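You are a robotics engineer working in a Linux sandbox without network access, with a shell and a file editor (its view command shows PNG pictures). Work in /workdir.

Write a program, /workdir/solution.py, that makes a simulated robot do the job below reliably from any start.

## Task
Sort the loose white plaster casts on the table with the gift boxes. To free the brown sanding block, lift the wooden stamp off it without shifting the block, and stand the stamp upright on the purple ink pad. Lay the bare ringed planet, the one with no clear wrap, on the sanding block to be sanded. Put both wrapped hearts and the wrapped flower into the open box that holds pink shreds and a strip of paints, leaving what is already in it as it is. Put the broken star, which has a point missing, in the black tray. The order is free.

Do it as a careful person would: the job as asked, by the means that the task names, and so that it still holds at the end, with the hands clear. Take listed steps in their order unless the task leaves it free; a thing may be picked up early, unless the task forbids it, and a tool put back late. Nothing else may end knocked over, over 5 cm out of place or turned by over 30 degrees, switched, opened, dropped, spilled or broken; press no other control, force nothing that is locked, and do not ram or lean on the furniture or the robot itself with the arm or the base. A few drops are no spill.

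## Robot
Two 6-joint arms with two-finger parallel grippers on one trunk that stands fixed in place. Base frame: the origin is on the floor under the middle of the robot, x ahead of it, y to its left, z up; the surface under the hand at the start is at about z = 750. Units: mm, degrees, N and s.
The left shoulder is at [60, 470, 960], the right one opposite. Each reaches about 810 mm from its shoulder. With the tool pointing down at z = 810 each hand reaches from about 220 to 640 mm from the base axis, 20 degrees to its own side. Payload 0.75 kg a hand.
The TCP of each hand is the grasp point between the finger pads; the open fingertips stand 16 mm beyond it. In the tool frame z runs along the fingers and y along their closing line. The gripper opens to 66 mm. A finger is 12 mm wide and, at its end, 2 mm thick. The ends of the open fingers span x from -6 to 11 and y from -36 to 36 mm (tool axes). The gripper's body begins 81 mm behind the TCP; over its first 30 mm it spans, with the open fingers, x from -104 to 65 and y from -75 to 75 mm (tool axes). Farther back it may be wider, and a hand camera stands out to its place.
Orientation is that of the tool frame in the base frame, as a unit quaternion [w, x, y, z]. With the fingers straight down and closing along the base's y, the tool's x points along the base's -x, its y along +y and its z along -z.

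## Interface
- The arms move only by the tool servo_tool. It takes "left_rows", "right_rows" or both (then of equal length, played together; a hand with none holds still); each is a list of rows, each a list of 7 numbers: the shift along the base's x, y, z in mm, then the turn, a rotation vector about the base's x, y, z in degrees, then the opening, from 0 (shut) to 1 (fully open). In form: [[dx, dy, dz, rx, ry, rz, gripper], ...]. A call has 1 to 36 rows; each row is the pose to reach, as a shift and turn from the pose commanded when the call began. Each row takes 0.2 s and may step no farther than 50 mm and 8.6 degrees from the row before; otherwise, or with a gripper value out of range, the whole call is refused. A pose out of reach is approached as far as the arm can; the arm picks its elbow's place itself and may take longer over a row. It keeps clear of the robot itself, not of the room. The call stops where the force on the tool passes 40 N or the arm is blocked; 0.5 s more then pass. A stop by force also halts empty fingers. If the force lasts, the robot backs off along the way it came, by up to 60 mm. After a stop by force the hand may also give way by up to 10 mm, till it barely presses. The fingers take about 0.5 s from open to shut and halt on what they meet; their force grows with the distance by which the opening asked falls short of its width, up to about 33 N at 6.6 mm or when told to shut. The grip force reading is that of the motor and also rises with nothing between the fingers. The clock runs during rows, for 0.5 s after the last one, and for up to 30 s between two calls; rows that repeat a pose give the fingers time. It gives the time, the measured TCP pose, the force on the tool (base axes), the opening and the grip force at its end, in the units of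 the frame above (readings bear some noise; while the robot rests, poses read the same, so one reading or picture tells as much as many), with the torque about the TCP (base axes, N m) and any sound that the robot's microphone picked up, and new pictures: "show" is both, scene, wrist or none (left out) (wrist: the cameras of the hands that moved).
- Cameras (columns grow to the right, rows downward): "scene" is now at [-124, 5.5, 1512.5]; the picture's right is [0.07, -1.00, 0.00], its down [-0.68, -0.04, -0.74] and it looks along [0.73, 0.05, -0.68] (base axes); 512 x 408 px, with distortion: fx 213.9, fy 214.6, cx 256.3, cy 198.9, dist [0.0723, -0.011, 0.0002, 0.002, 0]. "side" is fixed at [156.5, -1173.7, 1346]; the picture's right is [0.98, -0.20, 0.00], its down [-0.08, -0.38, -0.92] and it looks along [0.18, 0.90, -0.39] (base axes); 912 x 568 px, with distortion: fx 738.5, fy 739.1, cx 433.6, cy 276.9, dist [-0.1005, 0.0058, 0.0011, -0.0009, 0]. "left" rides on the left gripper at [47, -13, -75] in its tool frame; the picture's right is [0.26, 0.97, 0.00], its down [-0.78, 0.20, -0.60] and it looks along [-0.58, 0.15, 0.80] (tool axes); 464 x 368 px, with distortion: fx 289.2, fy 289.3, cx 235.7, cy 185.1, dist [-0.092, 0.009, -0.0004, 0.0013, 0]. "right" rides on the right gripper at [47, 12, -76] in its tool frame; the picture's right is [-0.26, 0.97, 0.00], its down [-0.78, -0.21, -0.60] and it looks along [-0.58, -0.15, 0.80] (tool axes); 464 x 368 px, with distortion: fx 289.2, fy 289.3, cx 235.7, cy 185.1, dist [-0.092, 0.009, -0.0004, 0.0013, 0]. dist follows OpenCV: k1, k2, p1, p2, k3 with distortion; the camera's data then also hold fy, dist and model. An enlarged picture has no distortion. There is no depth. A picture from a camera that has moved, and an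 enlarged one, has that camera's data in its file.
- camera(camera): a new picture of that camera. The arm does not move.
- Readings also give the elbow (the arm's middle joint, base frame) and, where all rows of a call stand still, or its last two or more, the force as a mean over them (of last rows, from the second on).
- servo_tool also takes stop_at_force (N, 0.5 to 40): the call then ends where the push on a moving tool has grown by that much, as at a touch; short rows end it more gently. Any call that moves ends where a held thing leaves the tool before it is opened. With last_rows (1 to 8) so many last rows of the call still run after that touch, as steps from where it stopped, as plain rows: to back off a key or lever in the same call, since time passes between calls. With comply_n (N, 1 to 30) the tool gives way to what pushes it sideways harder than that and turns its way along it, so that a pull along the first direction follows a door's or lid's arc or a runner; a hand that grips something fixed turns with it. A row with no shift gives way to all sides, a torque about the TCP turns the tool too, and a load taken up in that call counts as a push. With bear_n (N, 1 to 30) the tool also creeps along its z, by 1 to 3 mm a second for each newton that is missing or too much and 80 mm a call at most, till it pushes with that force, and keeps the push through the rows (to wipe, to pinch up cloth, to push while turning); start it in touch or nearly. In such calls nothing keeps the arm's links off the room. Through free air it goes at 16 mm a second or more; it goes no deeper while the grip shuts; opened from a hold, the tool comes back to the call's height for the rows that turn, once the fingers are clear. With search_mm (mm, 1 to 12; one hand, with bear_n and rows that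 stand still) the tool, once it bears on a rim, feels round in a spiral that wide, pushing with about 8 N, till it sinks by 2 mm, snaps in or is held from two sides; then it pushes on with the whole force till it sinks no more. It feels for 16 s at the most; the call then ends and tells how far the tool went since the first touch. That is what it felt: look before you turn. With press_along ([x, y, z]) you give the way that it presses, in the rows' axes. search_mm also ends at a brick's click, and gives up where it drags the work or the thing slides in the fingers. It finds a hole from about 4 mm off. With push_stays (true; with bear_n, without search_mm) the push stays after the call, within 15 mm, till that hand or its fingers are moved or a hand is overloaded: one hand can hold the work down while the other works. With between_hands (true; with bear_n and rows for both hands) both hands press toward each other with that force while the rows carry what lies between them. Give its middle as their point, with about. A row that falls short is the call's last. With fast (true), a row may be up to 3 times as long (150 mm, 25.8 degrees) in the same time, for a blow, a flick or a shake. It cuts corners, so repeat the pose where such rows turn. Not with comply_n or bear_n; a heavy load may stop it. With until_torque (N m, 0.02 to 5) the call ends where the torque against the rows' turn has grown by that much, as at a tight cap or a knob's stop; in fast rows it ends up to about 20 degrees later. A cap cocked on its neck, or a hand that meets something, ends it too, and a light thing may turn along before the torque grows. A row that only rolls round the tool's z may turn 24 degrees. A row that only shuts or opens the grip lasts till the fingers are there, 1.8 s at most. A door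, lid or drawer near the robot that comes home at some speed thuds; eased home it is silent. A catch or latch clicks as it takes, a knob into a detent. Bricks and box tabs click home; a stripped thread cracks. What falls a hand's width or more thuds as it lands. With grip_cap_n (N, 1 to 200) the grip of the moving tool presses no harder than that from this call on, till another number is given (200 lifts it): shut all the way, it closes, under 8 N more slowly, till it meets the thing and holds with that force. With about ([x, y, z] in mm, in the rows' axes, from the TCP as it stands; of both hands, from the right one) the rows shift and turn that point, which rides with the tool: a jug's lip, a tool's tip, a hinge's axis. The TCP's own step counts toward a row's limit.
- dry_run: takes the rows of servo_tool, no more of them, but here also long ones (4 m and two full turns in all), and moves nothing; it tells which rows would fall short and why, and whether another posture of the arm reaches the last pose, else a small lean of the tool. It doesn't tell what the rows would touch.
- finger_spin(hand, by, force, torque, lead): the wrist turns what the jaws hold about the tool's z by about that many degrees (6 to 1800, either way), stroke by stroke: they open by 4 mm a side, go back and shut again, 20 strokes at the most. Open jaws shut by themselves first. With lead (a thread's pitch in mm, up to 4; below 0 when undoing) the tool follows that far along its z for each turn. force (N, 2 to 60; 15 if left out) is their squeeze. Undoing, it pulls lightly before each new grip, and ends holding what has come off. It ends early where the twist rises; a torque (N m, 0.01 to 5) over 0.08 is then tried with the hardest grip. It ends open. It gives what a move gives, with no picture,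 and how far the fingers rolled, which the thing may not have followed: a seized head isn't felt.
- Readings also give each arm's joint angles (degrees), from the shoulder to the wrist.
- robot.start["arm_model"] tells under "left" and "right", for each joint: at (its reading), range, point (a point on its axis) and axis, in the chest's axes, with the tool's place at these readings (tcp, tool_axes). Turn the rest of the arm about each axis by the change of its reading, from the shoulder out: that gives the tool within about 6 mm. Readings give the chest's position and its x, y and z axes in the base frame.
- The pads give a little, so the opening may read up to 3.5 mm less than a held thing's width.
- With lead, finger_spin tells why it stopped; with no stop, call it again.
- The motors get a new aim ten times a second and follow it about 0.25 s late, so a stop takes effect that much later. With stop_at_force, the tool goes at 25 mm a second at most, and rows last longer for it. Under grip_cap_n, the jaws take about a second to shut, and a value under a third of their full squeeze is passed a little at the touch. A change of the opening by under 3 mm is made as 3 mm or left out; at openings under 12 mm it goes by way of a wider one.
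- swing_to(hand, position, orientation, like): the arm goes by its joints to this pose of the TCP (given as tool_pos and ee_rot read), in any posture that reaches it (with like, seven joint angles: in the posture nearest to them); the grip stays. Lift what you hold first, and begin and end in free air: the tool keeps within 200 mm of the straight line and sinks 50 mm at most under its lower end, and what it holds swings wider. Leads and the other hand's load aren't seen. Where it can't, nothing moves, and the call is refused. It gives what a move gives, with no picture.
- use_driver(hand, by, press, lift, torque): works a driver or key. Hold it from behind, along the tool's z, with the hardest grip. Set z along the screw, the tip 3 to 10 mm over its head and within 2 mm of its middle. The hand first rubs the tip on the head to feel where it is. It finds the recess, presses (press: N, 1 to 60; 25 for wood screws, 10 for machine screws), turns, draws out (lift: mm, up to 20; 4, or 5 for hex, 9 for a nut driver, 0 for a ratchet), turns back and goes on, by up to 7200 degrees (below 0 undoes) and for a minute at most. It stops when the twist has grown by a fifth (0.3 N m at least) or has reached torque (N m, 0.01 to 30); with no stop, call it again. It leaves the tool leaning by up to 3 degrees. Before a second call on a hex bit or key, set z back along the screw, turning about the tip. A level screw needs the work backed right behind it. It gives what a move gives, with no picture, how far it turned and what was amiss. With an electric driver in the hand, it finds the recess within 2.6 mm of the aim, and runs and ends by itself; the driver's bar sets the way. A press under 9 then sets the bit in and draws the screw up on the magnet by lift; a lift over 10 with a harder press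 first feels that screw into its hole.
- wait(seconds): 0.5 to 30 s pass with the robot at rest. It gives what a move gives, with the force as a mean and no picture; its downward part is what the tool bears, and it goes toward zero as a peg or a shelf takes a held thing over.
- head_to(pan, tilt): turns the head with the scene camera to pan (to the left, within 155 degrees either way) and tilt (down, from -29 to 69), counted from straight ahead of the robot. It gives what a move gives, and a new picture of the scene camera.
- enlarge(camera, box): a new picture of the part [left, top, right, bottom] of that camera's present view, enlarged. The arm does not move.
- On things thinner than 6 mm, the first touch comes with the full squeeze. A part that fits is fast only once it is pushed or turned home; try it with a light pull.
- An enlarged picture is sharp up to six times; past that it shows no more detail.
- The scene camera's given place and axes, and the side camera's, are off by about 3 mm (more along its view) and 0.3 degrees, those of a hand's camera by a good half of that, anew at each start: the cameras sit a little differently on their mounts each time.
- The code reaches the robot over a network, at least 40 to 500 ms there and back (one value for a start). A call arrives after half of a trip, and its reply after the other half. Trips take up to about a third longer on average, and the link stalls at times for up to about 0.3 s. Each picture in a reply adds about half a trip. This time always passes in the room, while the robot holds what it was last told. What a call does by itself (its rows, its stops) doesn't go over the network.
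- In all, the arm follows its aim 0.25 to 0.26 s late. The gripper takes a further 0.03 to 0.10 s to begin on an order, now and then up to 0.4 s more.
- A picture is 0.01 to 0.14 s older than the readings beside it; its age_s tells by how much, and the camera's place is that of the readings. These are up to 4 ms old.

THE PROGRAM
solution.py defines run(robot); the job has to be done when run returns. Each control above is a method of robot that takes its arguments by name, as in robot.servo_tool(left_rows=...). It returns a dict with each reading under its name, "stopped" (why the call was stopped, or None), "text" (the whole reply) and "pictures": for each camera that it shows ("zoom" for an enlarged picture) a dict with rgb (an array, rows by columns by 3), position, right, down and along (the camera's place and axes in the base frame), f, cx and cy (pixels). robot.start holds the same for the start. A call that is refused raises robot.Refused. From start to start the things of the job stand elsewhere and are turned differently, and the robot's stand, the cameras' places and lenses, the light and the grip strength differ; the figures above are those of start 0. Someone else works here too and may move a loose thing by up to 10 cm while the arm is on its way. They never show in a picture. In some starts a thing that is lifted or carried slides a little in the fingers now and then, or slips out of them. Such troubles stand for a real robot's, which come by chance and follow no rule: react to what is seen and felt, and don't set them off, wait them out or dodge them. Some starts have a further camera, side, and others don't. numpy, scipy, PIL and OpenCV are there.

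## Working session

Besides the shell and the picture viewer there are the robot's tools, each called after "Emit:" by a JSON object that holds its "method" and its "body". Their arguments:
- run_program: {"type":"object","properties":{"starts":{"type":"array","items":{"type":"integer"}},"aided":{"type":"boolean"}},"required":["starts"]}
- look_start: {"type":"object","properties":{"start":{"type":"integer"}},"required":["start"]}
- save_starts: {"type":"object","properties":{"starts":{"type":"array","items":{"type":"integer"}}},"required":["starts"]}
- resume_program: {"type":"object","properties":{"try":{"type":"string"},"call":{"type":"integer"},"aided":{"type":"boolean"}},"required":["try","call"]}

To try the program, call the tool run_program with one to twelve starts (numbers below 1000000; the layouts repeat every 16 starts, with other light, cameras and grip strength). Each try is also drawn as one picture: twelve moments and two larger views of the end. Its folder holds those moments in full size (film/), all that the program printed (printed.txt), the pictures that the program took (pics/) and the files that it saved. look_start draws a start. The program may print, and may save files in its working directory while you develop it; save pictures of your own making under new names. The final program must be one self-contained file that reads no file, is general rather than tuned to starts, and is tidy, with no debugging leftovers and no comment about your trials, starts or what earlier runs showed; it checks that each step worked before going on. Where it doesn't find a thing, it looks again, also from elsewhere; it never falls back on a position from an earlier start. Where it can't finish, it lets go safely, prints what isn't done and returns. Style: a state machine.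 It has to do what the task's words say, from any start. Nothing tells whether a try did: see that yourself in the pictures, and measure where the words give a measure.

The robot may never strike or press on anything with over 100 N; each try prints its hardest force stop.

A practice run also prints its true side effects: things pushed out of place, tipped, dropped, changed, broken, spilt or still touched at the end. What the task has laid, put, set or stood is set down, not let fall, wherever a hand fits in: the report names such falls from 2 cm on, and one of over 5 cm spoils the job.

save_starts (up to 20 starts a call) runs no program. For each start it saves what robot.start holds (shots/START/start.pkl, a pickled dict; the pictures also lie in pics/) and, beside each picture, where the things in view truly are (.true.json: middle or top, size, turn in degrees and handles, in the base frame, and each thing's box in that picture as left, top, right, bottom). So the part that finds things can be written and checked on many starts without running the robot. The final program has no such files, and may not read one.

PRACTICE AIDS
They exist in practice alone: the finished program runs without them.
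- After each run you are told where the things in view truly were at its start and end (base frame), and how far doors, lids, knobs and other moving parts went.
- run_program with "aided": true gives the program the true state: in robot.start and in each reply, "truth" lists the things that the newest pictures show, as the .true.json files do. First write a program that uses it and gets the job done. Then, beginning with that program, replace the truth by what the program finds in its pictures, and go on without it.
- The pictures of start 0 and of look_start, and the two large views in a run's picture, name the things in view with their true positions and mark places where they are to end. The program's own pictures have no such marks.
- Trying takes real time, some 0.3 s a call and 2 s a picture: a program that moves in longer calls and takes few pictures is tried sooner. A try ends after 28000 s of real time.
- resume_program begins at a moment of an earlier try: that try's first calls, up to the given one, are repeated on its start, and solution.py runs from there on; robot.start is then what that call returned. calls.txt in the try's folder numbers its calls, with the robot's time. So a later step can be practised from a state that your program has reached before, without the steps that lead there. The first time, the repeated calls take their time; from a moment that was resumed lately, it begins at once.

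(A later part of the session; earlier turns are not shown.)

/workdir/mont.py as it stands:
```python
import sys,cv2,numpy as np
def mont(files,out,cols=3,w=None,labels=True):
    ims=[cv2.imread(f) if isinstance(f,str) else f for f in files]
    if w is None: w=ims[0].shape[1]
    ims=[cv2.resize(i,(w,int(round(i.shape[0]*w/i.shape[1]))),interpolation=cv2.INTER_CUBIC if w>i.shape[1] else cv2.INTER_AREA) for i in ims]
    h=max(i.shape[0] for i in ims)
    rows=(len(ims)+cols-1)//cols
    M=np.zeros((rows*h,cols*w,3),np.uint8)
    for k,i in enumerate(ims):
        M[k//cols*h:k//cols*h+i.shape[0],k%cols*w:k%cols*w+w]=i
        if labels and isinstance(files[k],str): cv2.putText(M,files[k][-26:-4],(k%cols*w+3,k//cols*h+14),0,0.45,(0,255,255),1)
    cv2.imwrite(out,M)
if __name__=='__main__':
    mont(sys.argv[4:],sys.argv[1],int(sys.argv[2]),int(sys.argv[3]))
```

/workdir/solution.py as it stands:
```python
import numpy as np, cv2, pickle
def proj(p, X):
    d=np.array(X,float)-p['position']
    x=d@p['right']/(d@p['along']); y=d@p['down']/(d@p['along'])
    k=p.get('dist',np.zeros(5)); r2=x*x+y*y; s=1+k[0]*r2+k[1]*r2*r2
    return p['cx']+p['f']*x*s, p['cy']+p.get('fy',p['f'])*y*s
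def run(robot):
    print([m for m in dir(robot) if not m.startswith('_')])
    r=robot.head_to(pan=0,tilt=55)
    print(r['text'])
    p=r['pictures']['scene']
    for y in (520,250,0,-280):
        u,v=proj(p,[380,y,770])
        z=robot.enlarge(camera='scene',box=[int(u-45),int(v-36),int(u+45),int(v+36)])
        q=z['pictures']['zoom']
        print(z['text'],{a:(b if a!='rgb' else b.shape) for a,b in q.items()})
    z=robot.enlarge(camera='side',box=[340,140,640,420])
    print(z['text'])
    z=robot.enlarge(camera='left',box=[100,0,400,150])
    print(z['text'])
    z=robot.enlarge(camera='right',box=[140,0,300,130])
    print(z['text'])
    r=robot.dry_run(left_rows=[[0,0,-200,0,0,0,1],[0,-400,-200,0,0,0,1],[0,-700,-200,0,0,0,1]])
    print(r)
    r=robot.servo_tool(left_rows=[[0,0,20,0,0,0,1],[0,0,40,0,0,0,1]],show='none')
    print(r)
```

Emit:
{"method": "run_program", "body": {"starts": [0], "aided": true}}

```text
start 0: the program ran to its end; ended at 4 s after 10 calls; force stops 0; side effects: none; picture: runs/002_start0/film.png
truly, at the start (base frame, mm): stamp middle [364.0, -120.0, 820.0], turned -90.0 degrees; ink pad middle [360.0, -26.0, 757.0], turned 0.0 degrees; wrapped plaster heart middle [355.0, 420.0, 760.0], turned -169.0 degrees; sample box top [332.0, 229.0, 753.0], turned -88.0 degrees; wrapped plaster flower middle [366.0, 571.0, 761.0], turned -17.0 degrees; wrapped plaster heart middle [363.0, 60.0, 793.0], turned -90.0 degrees; plaster planet middle [365.0, -200.0, 761.0], turned 0.0 degrees; sanding block middle [365.0, -120.0, 766.0], turned -90.0 degrees; broken plaster star middle [325.0, -375.0, 759.0], turned 80.0 degrees; black tray top [503.0, -286.0, 754.0], turned 65.0 degrees; sample box tuck flap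 middle [426.0, 232.0, 928.0], turned to 59.0 degrees (shut 0.0, open 90.0); sample box lid middle [406.0, 231.0, 855.0], turned to 115.0 degrees (shut 0.0, open 150.0); green paint pot lid middle [359.0, 216.0, 797.0], turned to -0.0 degrees (shut 0.0, open 160.0); yellow paint pot lid middle [358.0, 245.0, 797.0], turned to -0.0 degrees (shut 0.0, open 160.0); orange paint pot lid middle [359.0, 188.0, 797.0], turned to -0.0 degrees (shut 0.0, open 160.0); brown paint pot lid middle [357.0, 274.0, 797.0], turned to -0.0 degrees (shut 0.0, open 160.0)
truly, at the end (base frame, mm): stamp middle [364.0, -120.0, 820.0], turned -90.0 degrees; ink pad middle [360.0, -26.0, 757.0], turned 0.0 degrees; wrapped plaster heart middle [355.0, 420.0, 760.0], turned -169.0 degrees; sample box top [332.0, 229.0, 753.0], turned -88.0 degrees; wrapped plaster flower middle [366.0, 571.0, 761.0], turned -17.0 degrees; wrapped plaster heart middle [363.0, 60.0, 793.0], turned -90.0 degrees; plaster planet middle [365.0, -200.0, 761.0], turned 0.0 degrees; sanding block middle [365.0, -120.0, 766.0], turned -90.0 degrees; broken plaster star middle [325.0, -375.0, 759.0], turned 80.0 degrees; black tray top [503.0, -286.0, 754.0], turned 65.0 degrees; sample box tuck flap middle [426.0, 232.0, 928.0], turned to 59.0 degrees (shut 0.0, open 90.0); sample box lid middle [406.0, 231.0, 855.0], turned to 115.0 degrees (shut 0.0, open 150.0); gift box lid middle [553.0, 194.0, 965.0], turned to -0.0 degrees (shut 0.0, open 150.0); gift box middle [553.0, 178.0, 948.0], turned -180.0 degrees; gift box lid middle [562.0, 281.0, 965.0], turned to -0.0 degrees (shut 0.0, open 150.0); green paint pot lid middle [359.0, 216.0, 797.0], turned to -0.0 degrees (shut 0.0, open 160.0)
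truly, parts that move: sample box tuck flap turns from 0 (shut) to 90 (open) degrees: 59 at the start, 59 to 59 on the way, 59 at the end; sample box lid turns from 0 (shut) to 150 (open) degrees: 115 at the start, 115 to 115 on the way, 115 at the end; green paint pot lid turns from 0 (shut) to 160 (open) degrees: -0 at the start, -0 to -0 on the way, -0 at the end; yellow paint pot lid turns from 0 (shut) to 160 (open) degrees: -0 at the start, -0 to -0 on the way, -0 at the end; orange paint pot lid turns from 0 (shut) to 160 (open) degrees: -0 at the start, -0 to -0 on the way, -0 at the end; brown paint pot lid turns from 0 (shut) to 160 (open) degrees: -0 at the start, -0 to -0 on the way, -0 at the end; gift box lid turns from 0 (shut) to 150 (open) degrees: -0 at the start, -0 to -0 on the way, -0 at the end; gift box lid turns from 0 (shut) to 150 (open) degrees: -0 at the start, -0 to -0 on the way, -0 at the end
], 'yaw': -90.0, 'tilt': 1, 'foot_top_z': [780.0, 859.0]}, {'name': 'ink pad', 'centre': [360.0, -26.0, 757.0], 'size': [94.0, 64.0, 13.0], 'yaw': 0.0, 'tilt': 1, 'foot_top_z': [750.0, 765.0]}, {'name': 'wrapped plaster heart', 'centre': [355.0, 420.0, 760.0], 'size': [55.0, 54.0, 20.0], 'yaw': -169.0, 'tilt': 0, 'foot_top_z': [750.0, 771.0]}, {'name': 'sample box', 'top': [332.0, 229.0, 753.0], 'size': [203.0, 98.0], 'yaw': -88.0}, {'name': 'wrapped plaster flower', 'centre': [366.0, 571.0, 761.0], 'size': [60.0, 44.0, 20.0], 'yaw': -17.0, 'tilt': 1, 'foot_top_z': [750.0, 772.0]}, {'name': 'wrapped plaster heart', 'centre': [363.0, 60.0, 793.0], 'size': [55.0, 54.0, 20.0], 'yaw': -90.0, 'tilt': 1, 'foot_top_z': [782.0, 803.0]}, {'name': 'plaster planet', 'centre': [365.0, -200.0, 761.0], 'size': [76.0, 46.0, 19.0], 'yaw': 0.0, 'tilt': 1, 'foot_top_z':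 [750.0, 771.0]}, {'name': 'sanding block', 'centre': [365.0, -120.0, 766.0], 'size': [110.0, 62.0, 30.0], 'yaw': -90.0, 'tilt': 1, 'foot_top_z': [750.0, 782.0]}, {'name': 'broken plaster star', 'centre': [325.0, -375.0, 759.0], 'size': [66.0, 44.0, 18.0], 'yaw': 80.0, 'tilt': 0, 'foot_top_z': [750.0, 768.0]}, {'name': 'black tray', 'top': [503.0, -286.0, 754.0], 'size': [130.0, 86.0], 'yaw': 65.0}, {'name': 'sample box tuck flap', 'centre': [426.0, 232.0, 928.0], 'handles': [[427.0, 232.0, 951.0]], 'moves': 'turns', 'axis': [-0.03, 1.0, 0.0], 'pivot': [431.0, 232.0, 903.0], 'now': 59.0, 'shut_open': [0.0, 90.0]}, {'name': 'sample box lid', 'centre': [406.0, 231.0, 855.0], 'handles': [[430.0, 232.0, 904.0]], 'moves': 'turns', 'axis': [-0.03, 1.0, 0.0], 'pivot': [386.0, 231.0, 805.0], 'now': 115.0, 'shut_open': [0.0, 150.0]}, {'name': 'gift box lid', 'centre': [553.0, 194.0, 965.0], 'handles': [[552.0, 233.0, 932.0]], 'moves': 'turns', 'axis': [1.0, 0.01, 0.0], 'pivot': [553.0, 124.0, 975.0], 'now': -0.0, 'shut_open': [0.0, 150.0]}, {'name': 'gift box', 'centre': [553.0, 178.0, 948.0], 'size': [225.0, 109.0, 56.0], 'yaw': -180.0, 'tilt': 0, 'foot_top_z': [920.0, 976.0]}, {'name': 'gift box lid', 'centre': [562.0, 281.0, 965.0], 'handles': [[562.0, 242.0, 932.0]], 'moves': 'turns', 'axis': [-1.0, 0.0, 0.0], 'pivot': [562.0, 351.0, 975.0], 'now': -0.0, 'shut_open': [0.0, 150.0]}, {'name': 'green paint pot lid', 'centre': [359.0, 216.0, 797.0], 'handles': [[345.0, 216.0, 792.0]], 'moves': 'turns', 'axis': [-0.03, 1.0, 0.0], 'pivot': [373.0, 217.0, 800.0], 'now': -0.0, 'shut_open': [0.0, 160.0]}], 'pictures': {}}
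```

```bash
cd /workdir; ls runs/002_start0 runs/002_start0/pics; cut -c1-900 runs/002_start0/printed.txt | grep -v '^left_\|^right_\|^chest' | head -60; cat runs/002_start0/calls.txt
```

```text
runs/002_start0:
calls.txt
film
film.png
pics
printed.txt
solution.py

runs/002_start0/pics:
000_left.json
000_left.png
000_right.json
000_right.png
000_scene.json
000_scene.png
000_side.json
000_side.png
001_scene.json
001_scene.png
002_zoom.json
002_zoom.png
003_zoom.json
003_zoom.png
004_zoom.json
004_zoom.png
005_zoom.json
005_zoom.png
006_zoom.json
006_zoom.png
007_zoom.json
007_zoom.png
008_zoom.json
008_zoom.png
['Refused', 'start']
time_s: 1.2
head pan, tilt: [0.1, 54.9]
5.77 times; it has an f, cx and cy of its own {'position': array([-1.3480e+02,  1.0000e-01,  1.4957e+03]), 'right': array([ 0.0011, -1.    ,  0.    ]), 'down': array([-0.8184, -0.0009, -0.5747]), 'along': array([ 5.747e-01,  6.000e-04, -8.184e-01]), 'f': 1235.0, 'cx': 977.2, 'cy': 215.5, 'age_s': 0.021, 'rgb': (410, 512, 3)}
5.72 times; it has an f, cx and cy of its own {'position': array([-1.3480e+02,  1.0000e-01,  1.4957e+03]), 'right': array([ 0.0011, -1.    ,  0.    ]), 'down': array([-0.8184, -0.0009, -0.5747]), 'along': array([ 5.747e-01,  6.000e-04, -8.184e-01]), 'f': 1222.9, 'cx': 596.5, 'cy': 215.6, 'age_s': 0.028, 'rgb': (410, 512, 3)}
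5.71 times; it has an f, cx and cy of its own {'position': array([-1.3480e+02,  1.0000e-01,  1.4957e+03]), 'right': array([ 0.0011, -1.    ,  0.    ]), 'down': array([-0.8184, -0.0009, -0.5747]), 'along': array([ 5.747e-01,  6.000e-04, -8.184e-01]), 'f': 1221.0, 'cx': 257.9, 'cy': 215.6, 'age_s': 0.021, 'rgb': (410, 512, 3)}
5.72 times; it has an f, cx and cy of its own {'position': array([-1.3480e+02,  1.0000e-01,  1.4957e+03]), 'right': array([ 0.0011, -1.    ,  0.    ]), 'down': array([-0.8184, -0.0009, -0.5747]), 'along': array([ 5.747e-01,  6.000e-04, -8.184e-01]), 'f': 1224.2, 'cx': -124.5, 'cy': 215.4, 'age_s': 0.028, 'rgb': (410, 512, 3)}
2.02 times; it has an f, cx and cy of its own
1.44 times; it has an f, cx and cy of its own
2.68 times; it has an f, cx and cy of its own
{'stopped': None, 'text': 'left hand would fall short: row 2, 3 (row 2: joint 2 at its end (1 is at the shoulder); short by 109.0 mm and 0.0 degrees; no clear posture reaches the last pose from here)', 'left hand would fall short': 'row 2, 3 (row 2: joint 2 at its end (1 is at the shoulder); short by 109.0 mm and 0.0 degrees; no clear posture reaches the last pose from here)', 'truth': [{'name': 'stamp', 'centre': [364.0, -120.0, 820.0], 'size': [60.0, 30.0, 78.0], 'yaw': -90.0, 'tilt': 1, 'foot_top_z': [780.0, 859.0]}, {'name': 'ink pad', 'centre': [360.0, -26.0, 757.0], 'size': [94.0, 64.0, 13.0], 'yaw': 0.0, 'tilt': 1, 'foot_top_z': [750.0, 765.0]}, {'name': 'wrapped plaster heart', 'centre': [355.0, 420.0, 760.0], 'size': [55.0, 54.0, 20.0], 'yaw': -169.0, 'tilt': 0, 'foot_top_z': [750.0, 771.0]}, {'name': 'sample box', 'top': [332.0, 229.0, 753.0], 'size': [203.0, 98.0], 'yaw': -88.
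{'stopped': None, 'text': "time_s: 3.5\nleft_tool_pos: [350.2, 230.4, 1021.9]\nleft_ee_rot: [-0.01, 0.0, 1.0, 0.01]\nleft_force: [-0.6, 0.8, -7.5]\nleft_moment: [-0.16, -0.32, -0.02]\nleft_finger_gap: 65.9\nleft_grip_force: 0.1\nleft_joint angles: [39.6, 4.7, 0.0, 91.5, -0.2, 85.5, 39.6]\nleft_elbow: [124.9, 416.0, 1254.2]\nright_tool_pos: [340.0, -98.0, 1037.1]\nright_ee_rot: [-0.004, -0.001, 1.0, -0.005]\nright_force: [0.9, 0.8, 0.8]\nright_moment: [-0.02, 0.1, -0.01]\nright_finger_gap: 65.9\nright_grip_force: 0.2\nright_joint angles: [53.0, 22.3, 0.0, 63.5, 0.0, 94.9, 52.9]\nright_elbow: [161.9, -335.1, 1215.1]\nleft joints allow a turn about the tool's z of: [210.0, -130.0]\nchest position: [-0.0, -0.2, 960.1]\nchest axes: [[1.0, 0.0, 0.0], [0.0, 1.0, 0.0], [0.0, 0.0, 1.0]]\nhead pan, tilt: [0.1, 54.9]", 'time_s': 3.5, 'left_tool_pos': [350.2, 230.4, 1021.9], 'left_ee_rot': [-0.01, 0
1 1.2 s head_to
2 1.4 s enlarge
3 1.5 s enlarge
4 1.7 s enlarge
5 1.8 s enlarge
6 2.0 s enlarge
7 2.1 s enlarge
8 2.3 s enlarge
9 2.5 s dry_run
10 3.5 s servo_tool
```

View /workdir/runs/002_start0/film.png

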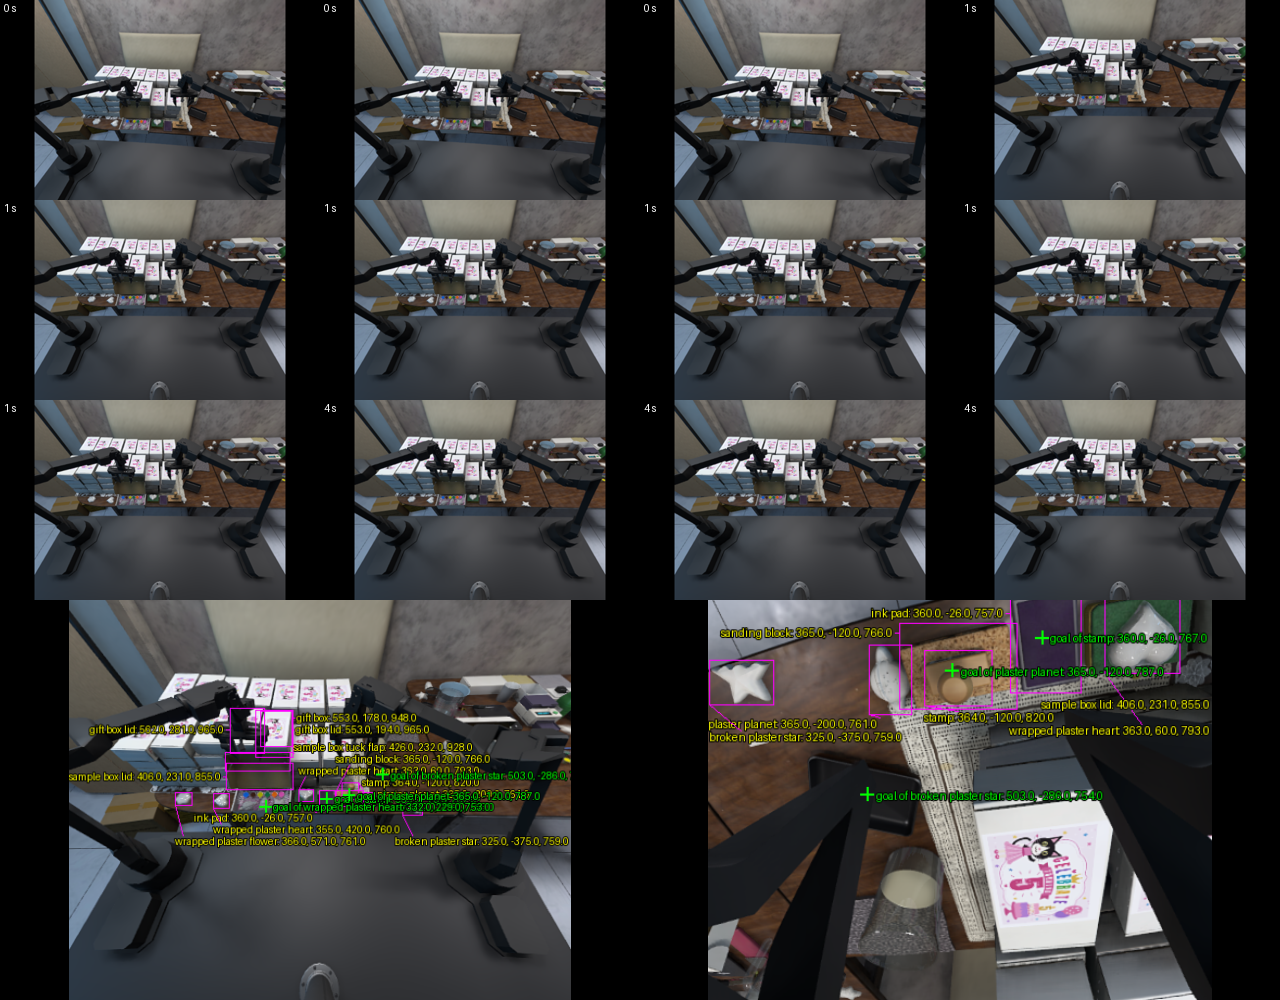

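```bash
cd /workdir; python3 mont.py v/a.png 2 760 runs/002_start0/pics/00{2,3,4,5}_zoom.png;python3 mont.py v/b.png 2 760 runs/002_start0/pics/00{6,7,8}_zoom.png
```

```text
(no output)
```

View /workdir/v/a.png

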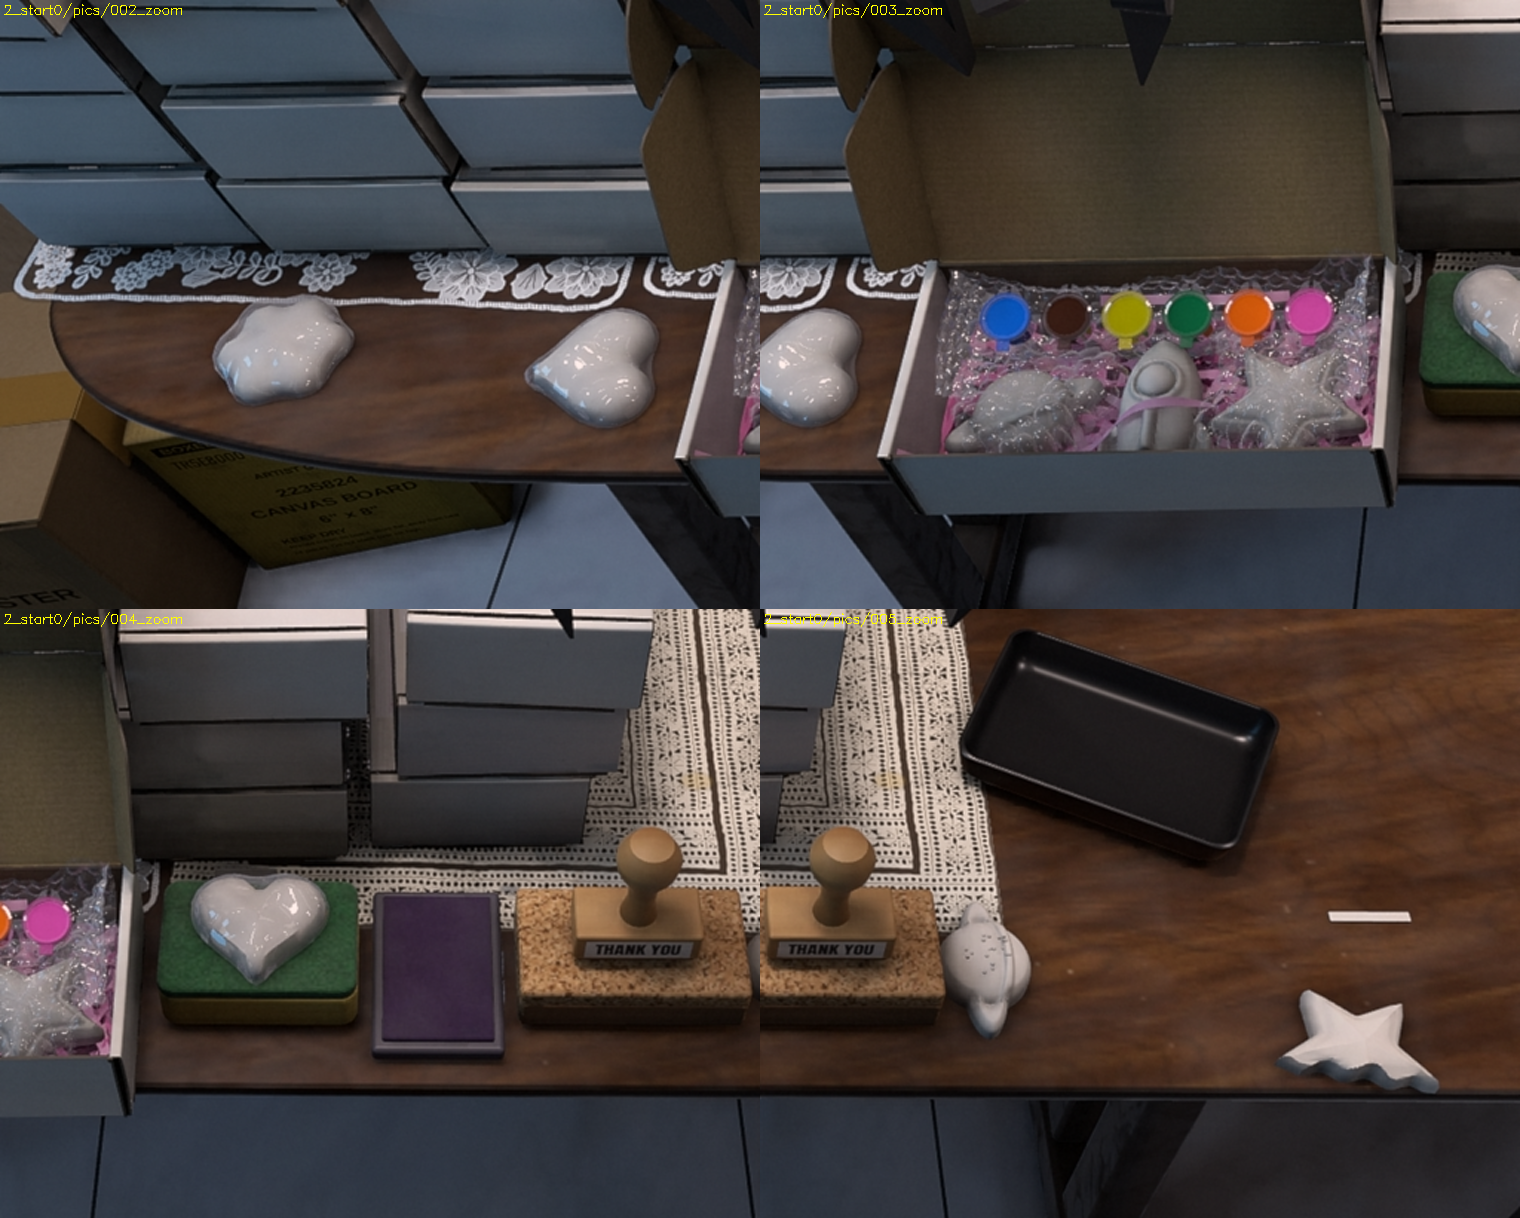

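View /workdir/v/b.png

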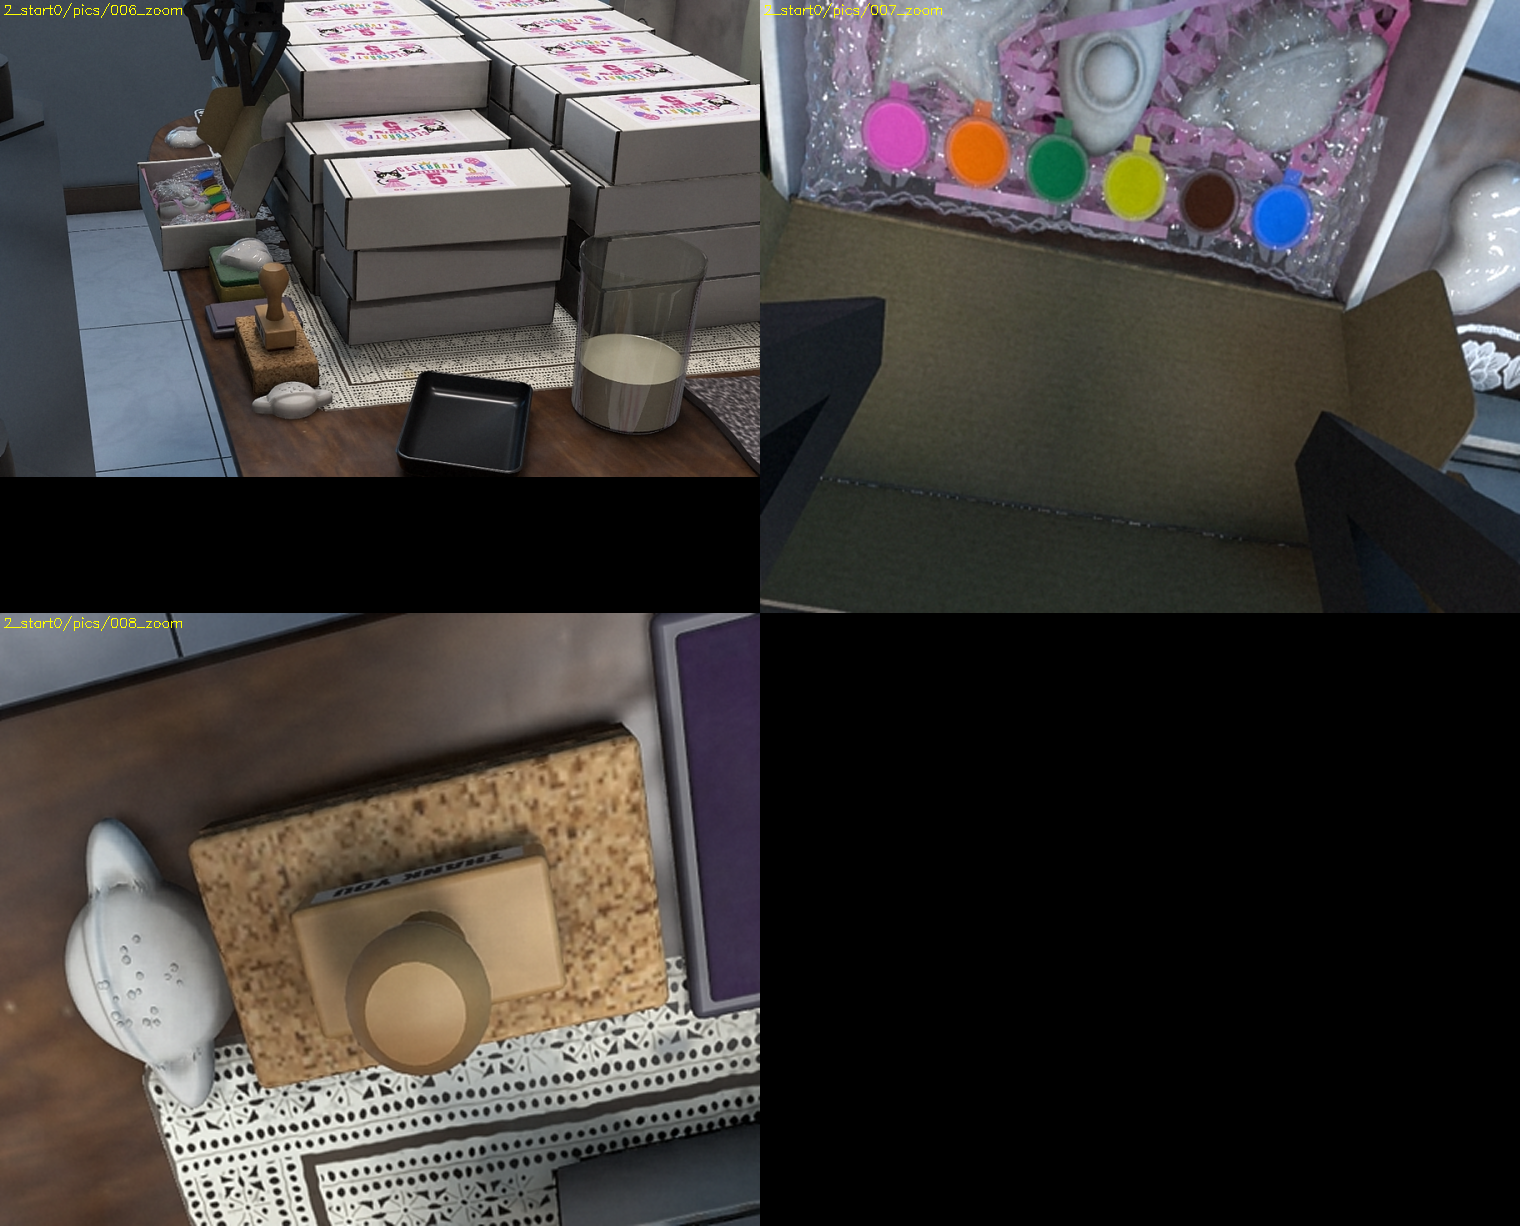

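```bash
cd /workdir; cat > devlib.py <<'E'
import numpy as np, cv2, pickle
from scipy.spatial.transform import Rotation as Rot
def rv(v): return Rot.from_rotvec(np.radians(v)).as_matrix()
def vr(R): return np.degrees(Rot.from_matrix(R).as_rotvec())
def q2R(q): return Rot.from_quat([q[1],q[2],q[3],q[0]]).as_matrix()
DOWN=np.diag([-1.,1,-1])
def toolR(yaw,lean,side=0): return rv([0,0,yaw])@rv([side,0,0])@rv([0,-lean,0])@DOWN
def proj(p, X):
    d=np.array(X,float)-p['position']
    z=d@p['along']; x=d@p['right']/z; y=d@p['down']/z
    k=p.get('dist',np.zeros(5)); r2=x*x+y*y; s=1+k[0]*r2+k[1]*r2*r2
    xd=x*s+2*k[2]*x*y+k[3]*(r2+2*x*x); yd=y*s+k[2]*(r2+2*y*y)+2*k[3]*x*y
    return np.stack([p['cx']+p['f']*xd, p['cy']+p.get('fy',p['f'])*yd],-1)
class A:
    def __init__(s,robot,side,log):
        s.r=robot; s.side=side; s.log=log
        s.last=robot.start
        s.p=np.array(s.last[side+'_tool_pos']); s.R=q2R(s.last[side+'_ee_rot']); s.g=1
    def pose(s): return np.array(s.last[s.side+'_tool_pos']),q2R(s.last[s.side+'_ee_rot'])
    def go(s,p,R=None,g=None,step=30,hold=0,**kw):
        R=s.R if R is None else R; g=s.g if g is None else g
        d=np.array(p,float)-s.p; w=vr(R@s.R.T)
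        n=int(max(1,np.ceil(np.linalg.norm(d)/step),np.ceil(np.linalg.norm(w)/7)))
        rows=[[*(d*k/n),*(w*k/n),g] for k in range(1,n+1)]
        rows+=[rows[-1]]*hold
        r=s.r.servo_tool(**{s.side+'_rows':[[float(x) for x in q] for q in rows]},**kw)
        s.p=np.array(p,float); s.R=R; s.g=g; s.last=r
        s.log.append(dict(side=s.side,cp=s.p,cR=s.R,g=g,r={k:v for k,v in r.items() if k!='truth'}))
        if r['stopped'] or 'short' in r['text']: print('!!',r['stopped'],[l for l in r['text'].split('\n') if 'short' in l])
        return r
def zoom_at(robot,p,cam,X,half=43):
    u,v=proj(p,X); H,W=p['rgb'].shape[:2]; hv=half*H/W
    u=np.clip(u,half,W-half); v=np.clip(v,hv,H-hv)
    return robot.enlarge(camera=cam,box=[int(u-half),int(v-hv),int(u+half),int(v+hv)])['pictures']['zoom']
E
cat > exp1.py <<'E'
def run(robot):
    import os
    print(os.getcwd(), os.path.exists('/workdir/devlib.py'))
    log=[]
    R=A(robot,'right',log); L=A(robot,'left',log)
    sc=robot.head_to(pan=0,tilt=55)['pictures']['scene']
    sd=robot.start['pictures']['side']
    R.go([300,-330,1037]); R.go([330,-330,900])
    L.go([300,230,1020]); L.go([280,480,1020]); 
    Z=[zoom_at(robot,sc,'scene',[380,y,770]) for y in (520,260,0,-260,-500)]
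    Z2=[]
    for yaw,lean in ((0,0),(90,0),(0,30)):
        R.go([330,-330,900],toolR(yaw,lean),show='wrist')
        Z2.append(zoom_at(robot,sd,'side',[330,-330,980],half=190))
        Z2.append(zoom_at(robot,sc,'scene',[330,-330,980],half=70))
    for z in (880,860,840,820,800,820,840,860,880,900,880,870,865,860,858,856,854): R.go([340,-330,z],toolR(0,25))
    for y in (-320,-310,-300,-290,-300,-310,-320,-330,-340): R.go([340,y,854])
    for x in (350,360,370,380,370,360,350,340,330): R.go([x,-340,854])
    for yaw,lean,z in ((0,25,900),(0,25,850),(0,25,810),(40,25,850),(-40,25,850),(0,10,850),(0,40,850)):
        R.go([350,-270,z],toolR(yaw,lean),show='wrist')
    L.go([300,500,950],toolR(0,25))
    for yaw,lean,z in ((0,25,900),(0,25,850),(0,25,810),(30,30,850),(-30,30,850),(0,40,850)):
        L.go([345,500,z],toolR(yaw,lean),show='wrist')
    pickle.dump(dict(log=log,Z=Z,Z2=Z2,sc=sc,start=robot.start),open('log.pkl','wb'))
E
cat devlib.py exp1.py > solution.py
```

```text
(no output)
```

Emit:
{"method": "run_program", "body": {"starts": [0], "aided": true}}

```text
start 0: the program ran to its end; ended at 69 s after 68 calls; force stops 0; side effects: none; picture: runs/003_start0/film.png
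truly, at the start (base frame, mm): stamp middle [364.0, -120.0, 820.0], turned -90.0 degrees; ink pad middle [360.0, -26.0, 757.0], turned 0.0 degrees; wrapped plaster heart middle [355.0, 420.0, 760.0], turned -169.0 degrees; sample box top [332.0, 229.0, 753.0], turned -88.0 degrees; wrapped plaster flower middle [366.0, 571.0, 761.0], turned -17.0 degrees; wrapped plaster heart middle [363.0, 60.0, 793.0], turned -90.0 degrees; plaster planet middle [365.0, -200.0, 761.0], turned 0.0 degrees; sanding block middle [365.0, -120.0, 766.0], turned -90.0 degrees; broken plaster star middle [325.0, -375.0, 759.0], turned 80.0 degrees; black tray top [503.0, -286.0, 754.0], turned 65.0 degrees; sample box tuck flap middle [426.0, 232.0, 928.0], turned to 59.0 degrees (shut 0.0, open 90.0); sample box lid middle [406.0, 231.0, 855.0], turned to 115.0 degrees (shut 0.0, open 150.0); green paint pot lid middle [359.0, 216.0, 797.0], turned to -0.0 degrees (shut 0.0, open 160.0); yellow paint pot lid middle [358.0, 245.0, 797.0], turned to -0.0 degrees (shut 0.0, open 160.0); orange paint pot lid middle [359.0, 188.0, 797.0], turned to -0.0 degrees (shut 0.0, open 160.0); brown paint pot lid middle [357.0, 274.0, 797.0], turned to -0.0 degrees (shut 0.0, open 160.0)
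truly, at the end (base frame, mm): stamp middle [364.0, -120.0, 820.0], turned -90.0 degrees; ink pad middle [360.0, -26.0, 757.0], turned 0.0 degrees; wrapped plaster heart middle [355.0, 420.0, 760.0], turned -169.0 degrees; sample box top [332.0, 229.0, 753.0], turned -88.0 degrees; wrapped plaster flower middle [366.0, 571.0, 761.0], turned -17.0 degrees; wrapped plaster heart middle [363.0, 60.0, 793.0], turned -90.0 degrees; plaster planet middle [365.0, -200.0, 761.0], turned 0.0 degrees; sanding block middle [365.0, -120.0, 766.0], turned -90.0 degrees; broken plaster star middle [325.0, -375.0, 759.0], turned 80.0 degrees; black tray top [503.0, -286.0, 754.0], turned 65.0 degrees; card offcut middle [400.0, -400.0, 751.0], turned -90.0 degrees; brush tray middle [503.0, -286.0, 762.0], turned 64.0 degrees; blue paint pot lid middle [356.0, 302.0, 796.0], turned to -0.0 degrees (shut 0.0, open 160.0); gift box lid middle [539.0, 531.0, 796.0], turned to -0.0 degrees (shut 0.0, open 150.0); gift box middle [539.0, 542.0, 836.0], turned 2.0 degrees; gift box lid middle [540.0, 527.0, 852.0], turned to -0.0 degrees (shut 0.0, open 150.0)
truly, parts that move: sample box tuck flap turns from 0 (shut) to 90 (open) degrees: 59 at the start, 59 to 59 on the way, 59 at the end; sample box lid turns from 0 (shut) to 150 (open) degrees: 115 at the start, 115 to 115 on the way, 115 at the end; green paint pot lid turns from 0 (shut) to 160 (open) degrees: -0 at the start, -0 to -0 on the way, -0 at the end; yellow paint pot lid turns from 0 (shut) to 160 (open) degrees: -0 at the start, -0 to -0 on the way, -0 at the end; orange paint pot lid turns from 0 (shut) to 160 (open) degrees: -0 at the start, -0 to -0 on the way, -0 at the end; brown paint pot lid turns from 0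 (shut) to 160 (open) degrees: -0 at the start, -0 to -0 on the way, -0 at the end; gift box lid turns from 0 (shut) to 150 (open) degrees: -0 at the start, -0 to -0 on the way, -0 at the end; gift box lid turns from 0 (shut) to 150 (open) degrees: -0 at the start, -0 to -0 on the way, -0 at the end
/workdir/runs/003_start0 True
!! None ["left hand out of reach, approached as far as the arm can: row 2 (row 2: the arm can't take that pose from this posture; short by 9.0 mm and 7.0 degrees)"]
```

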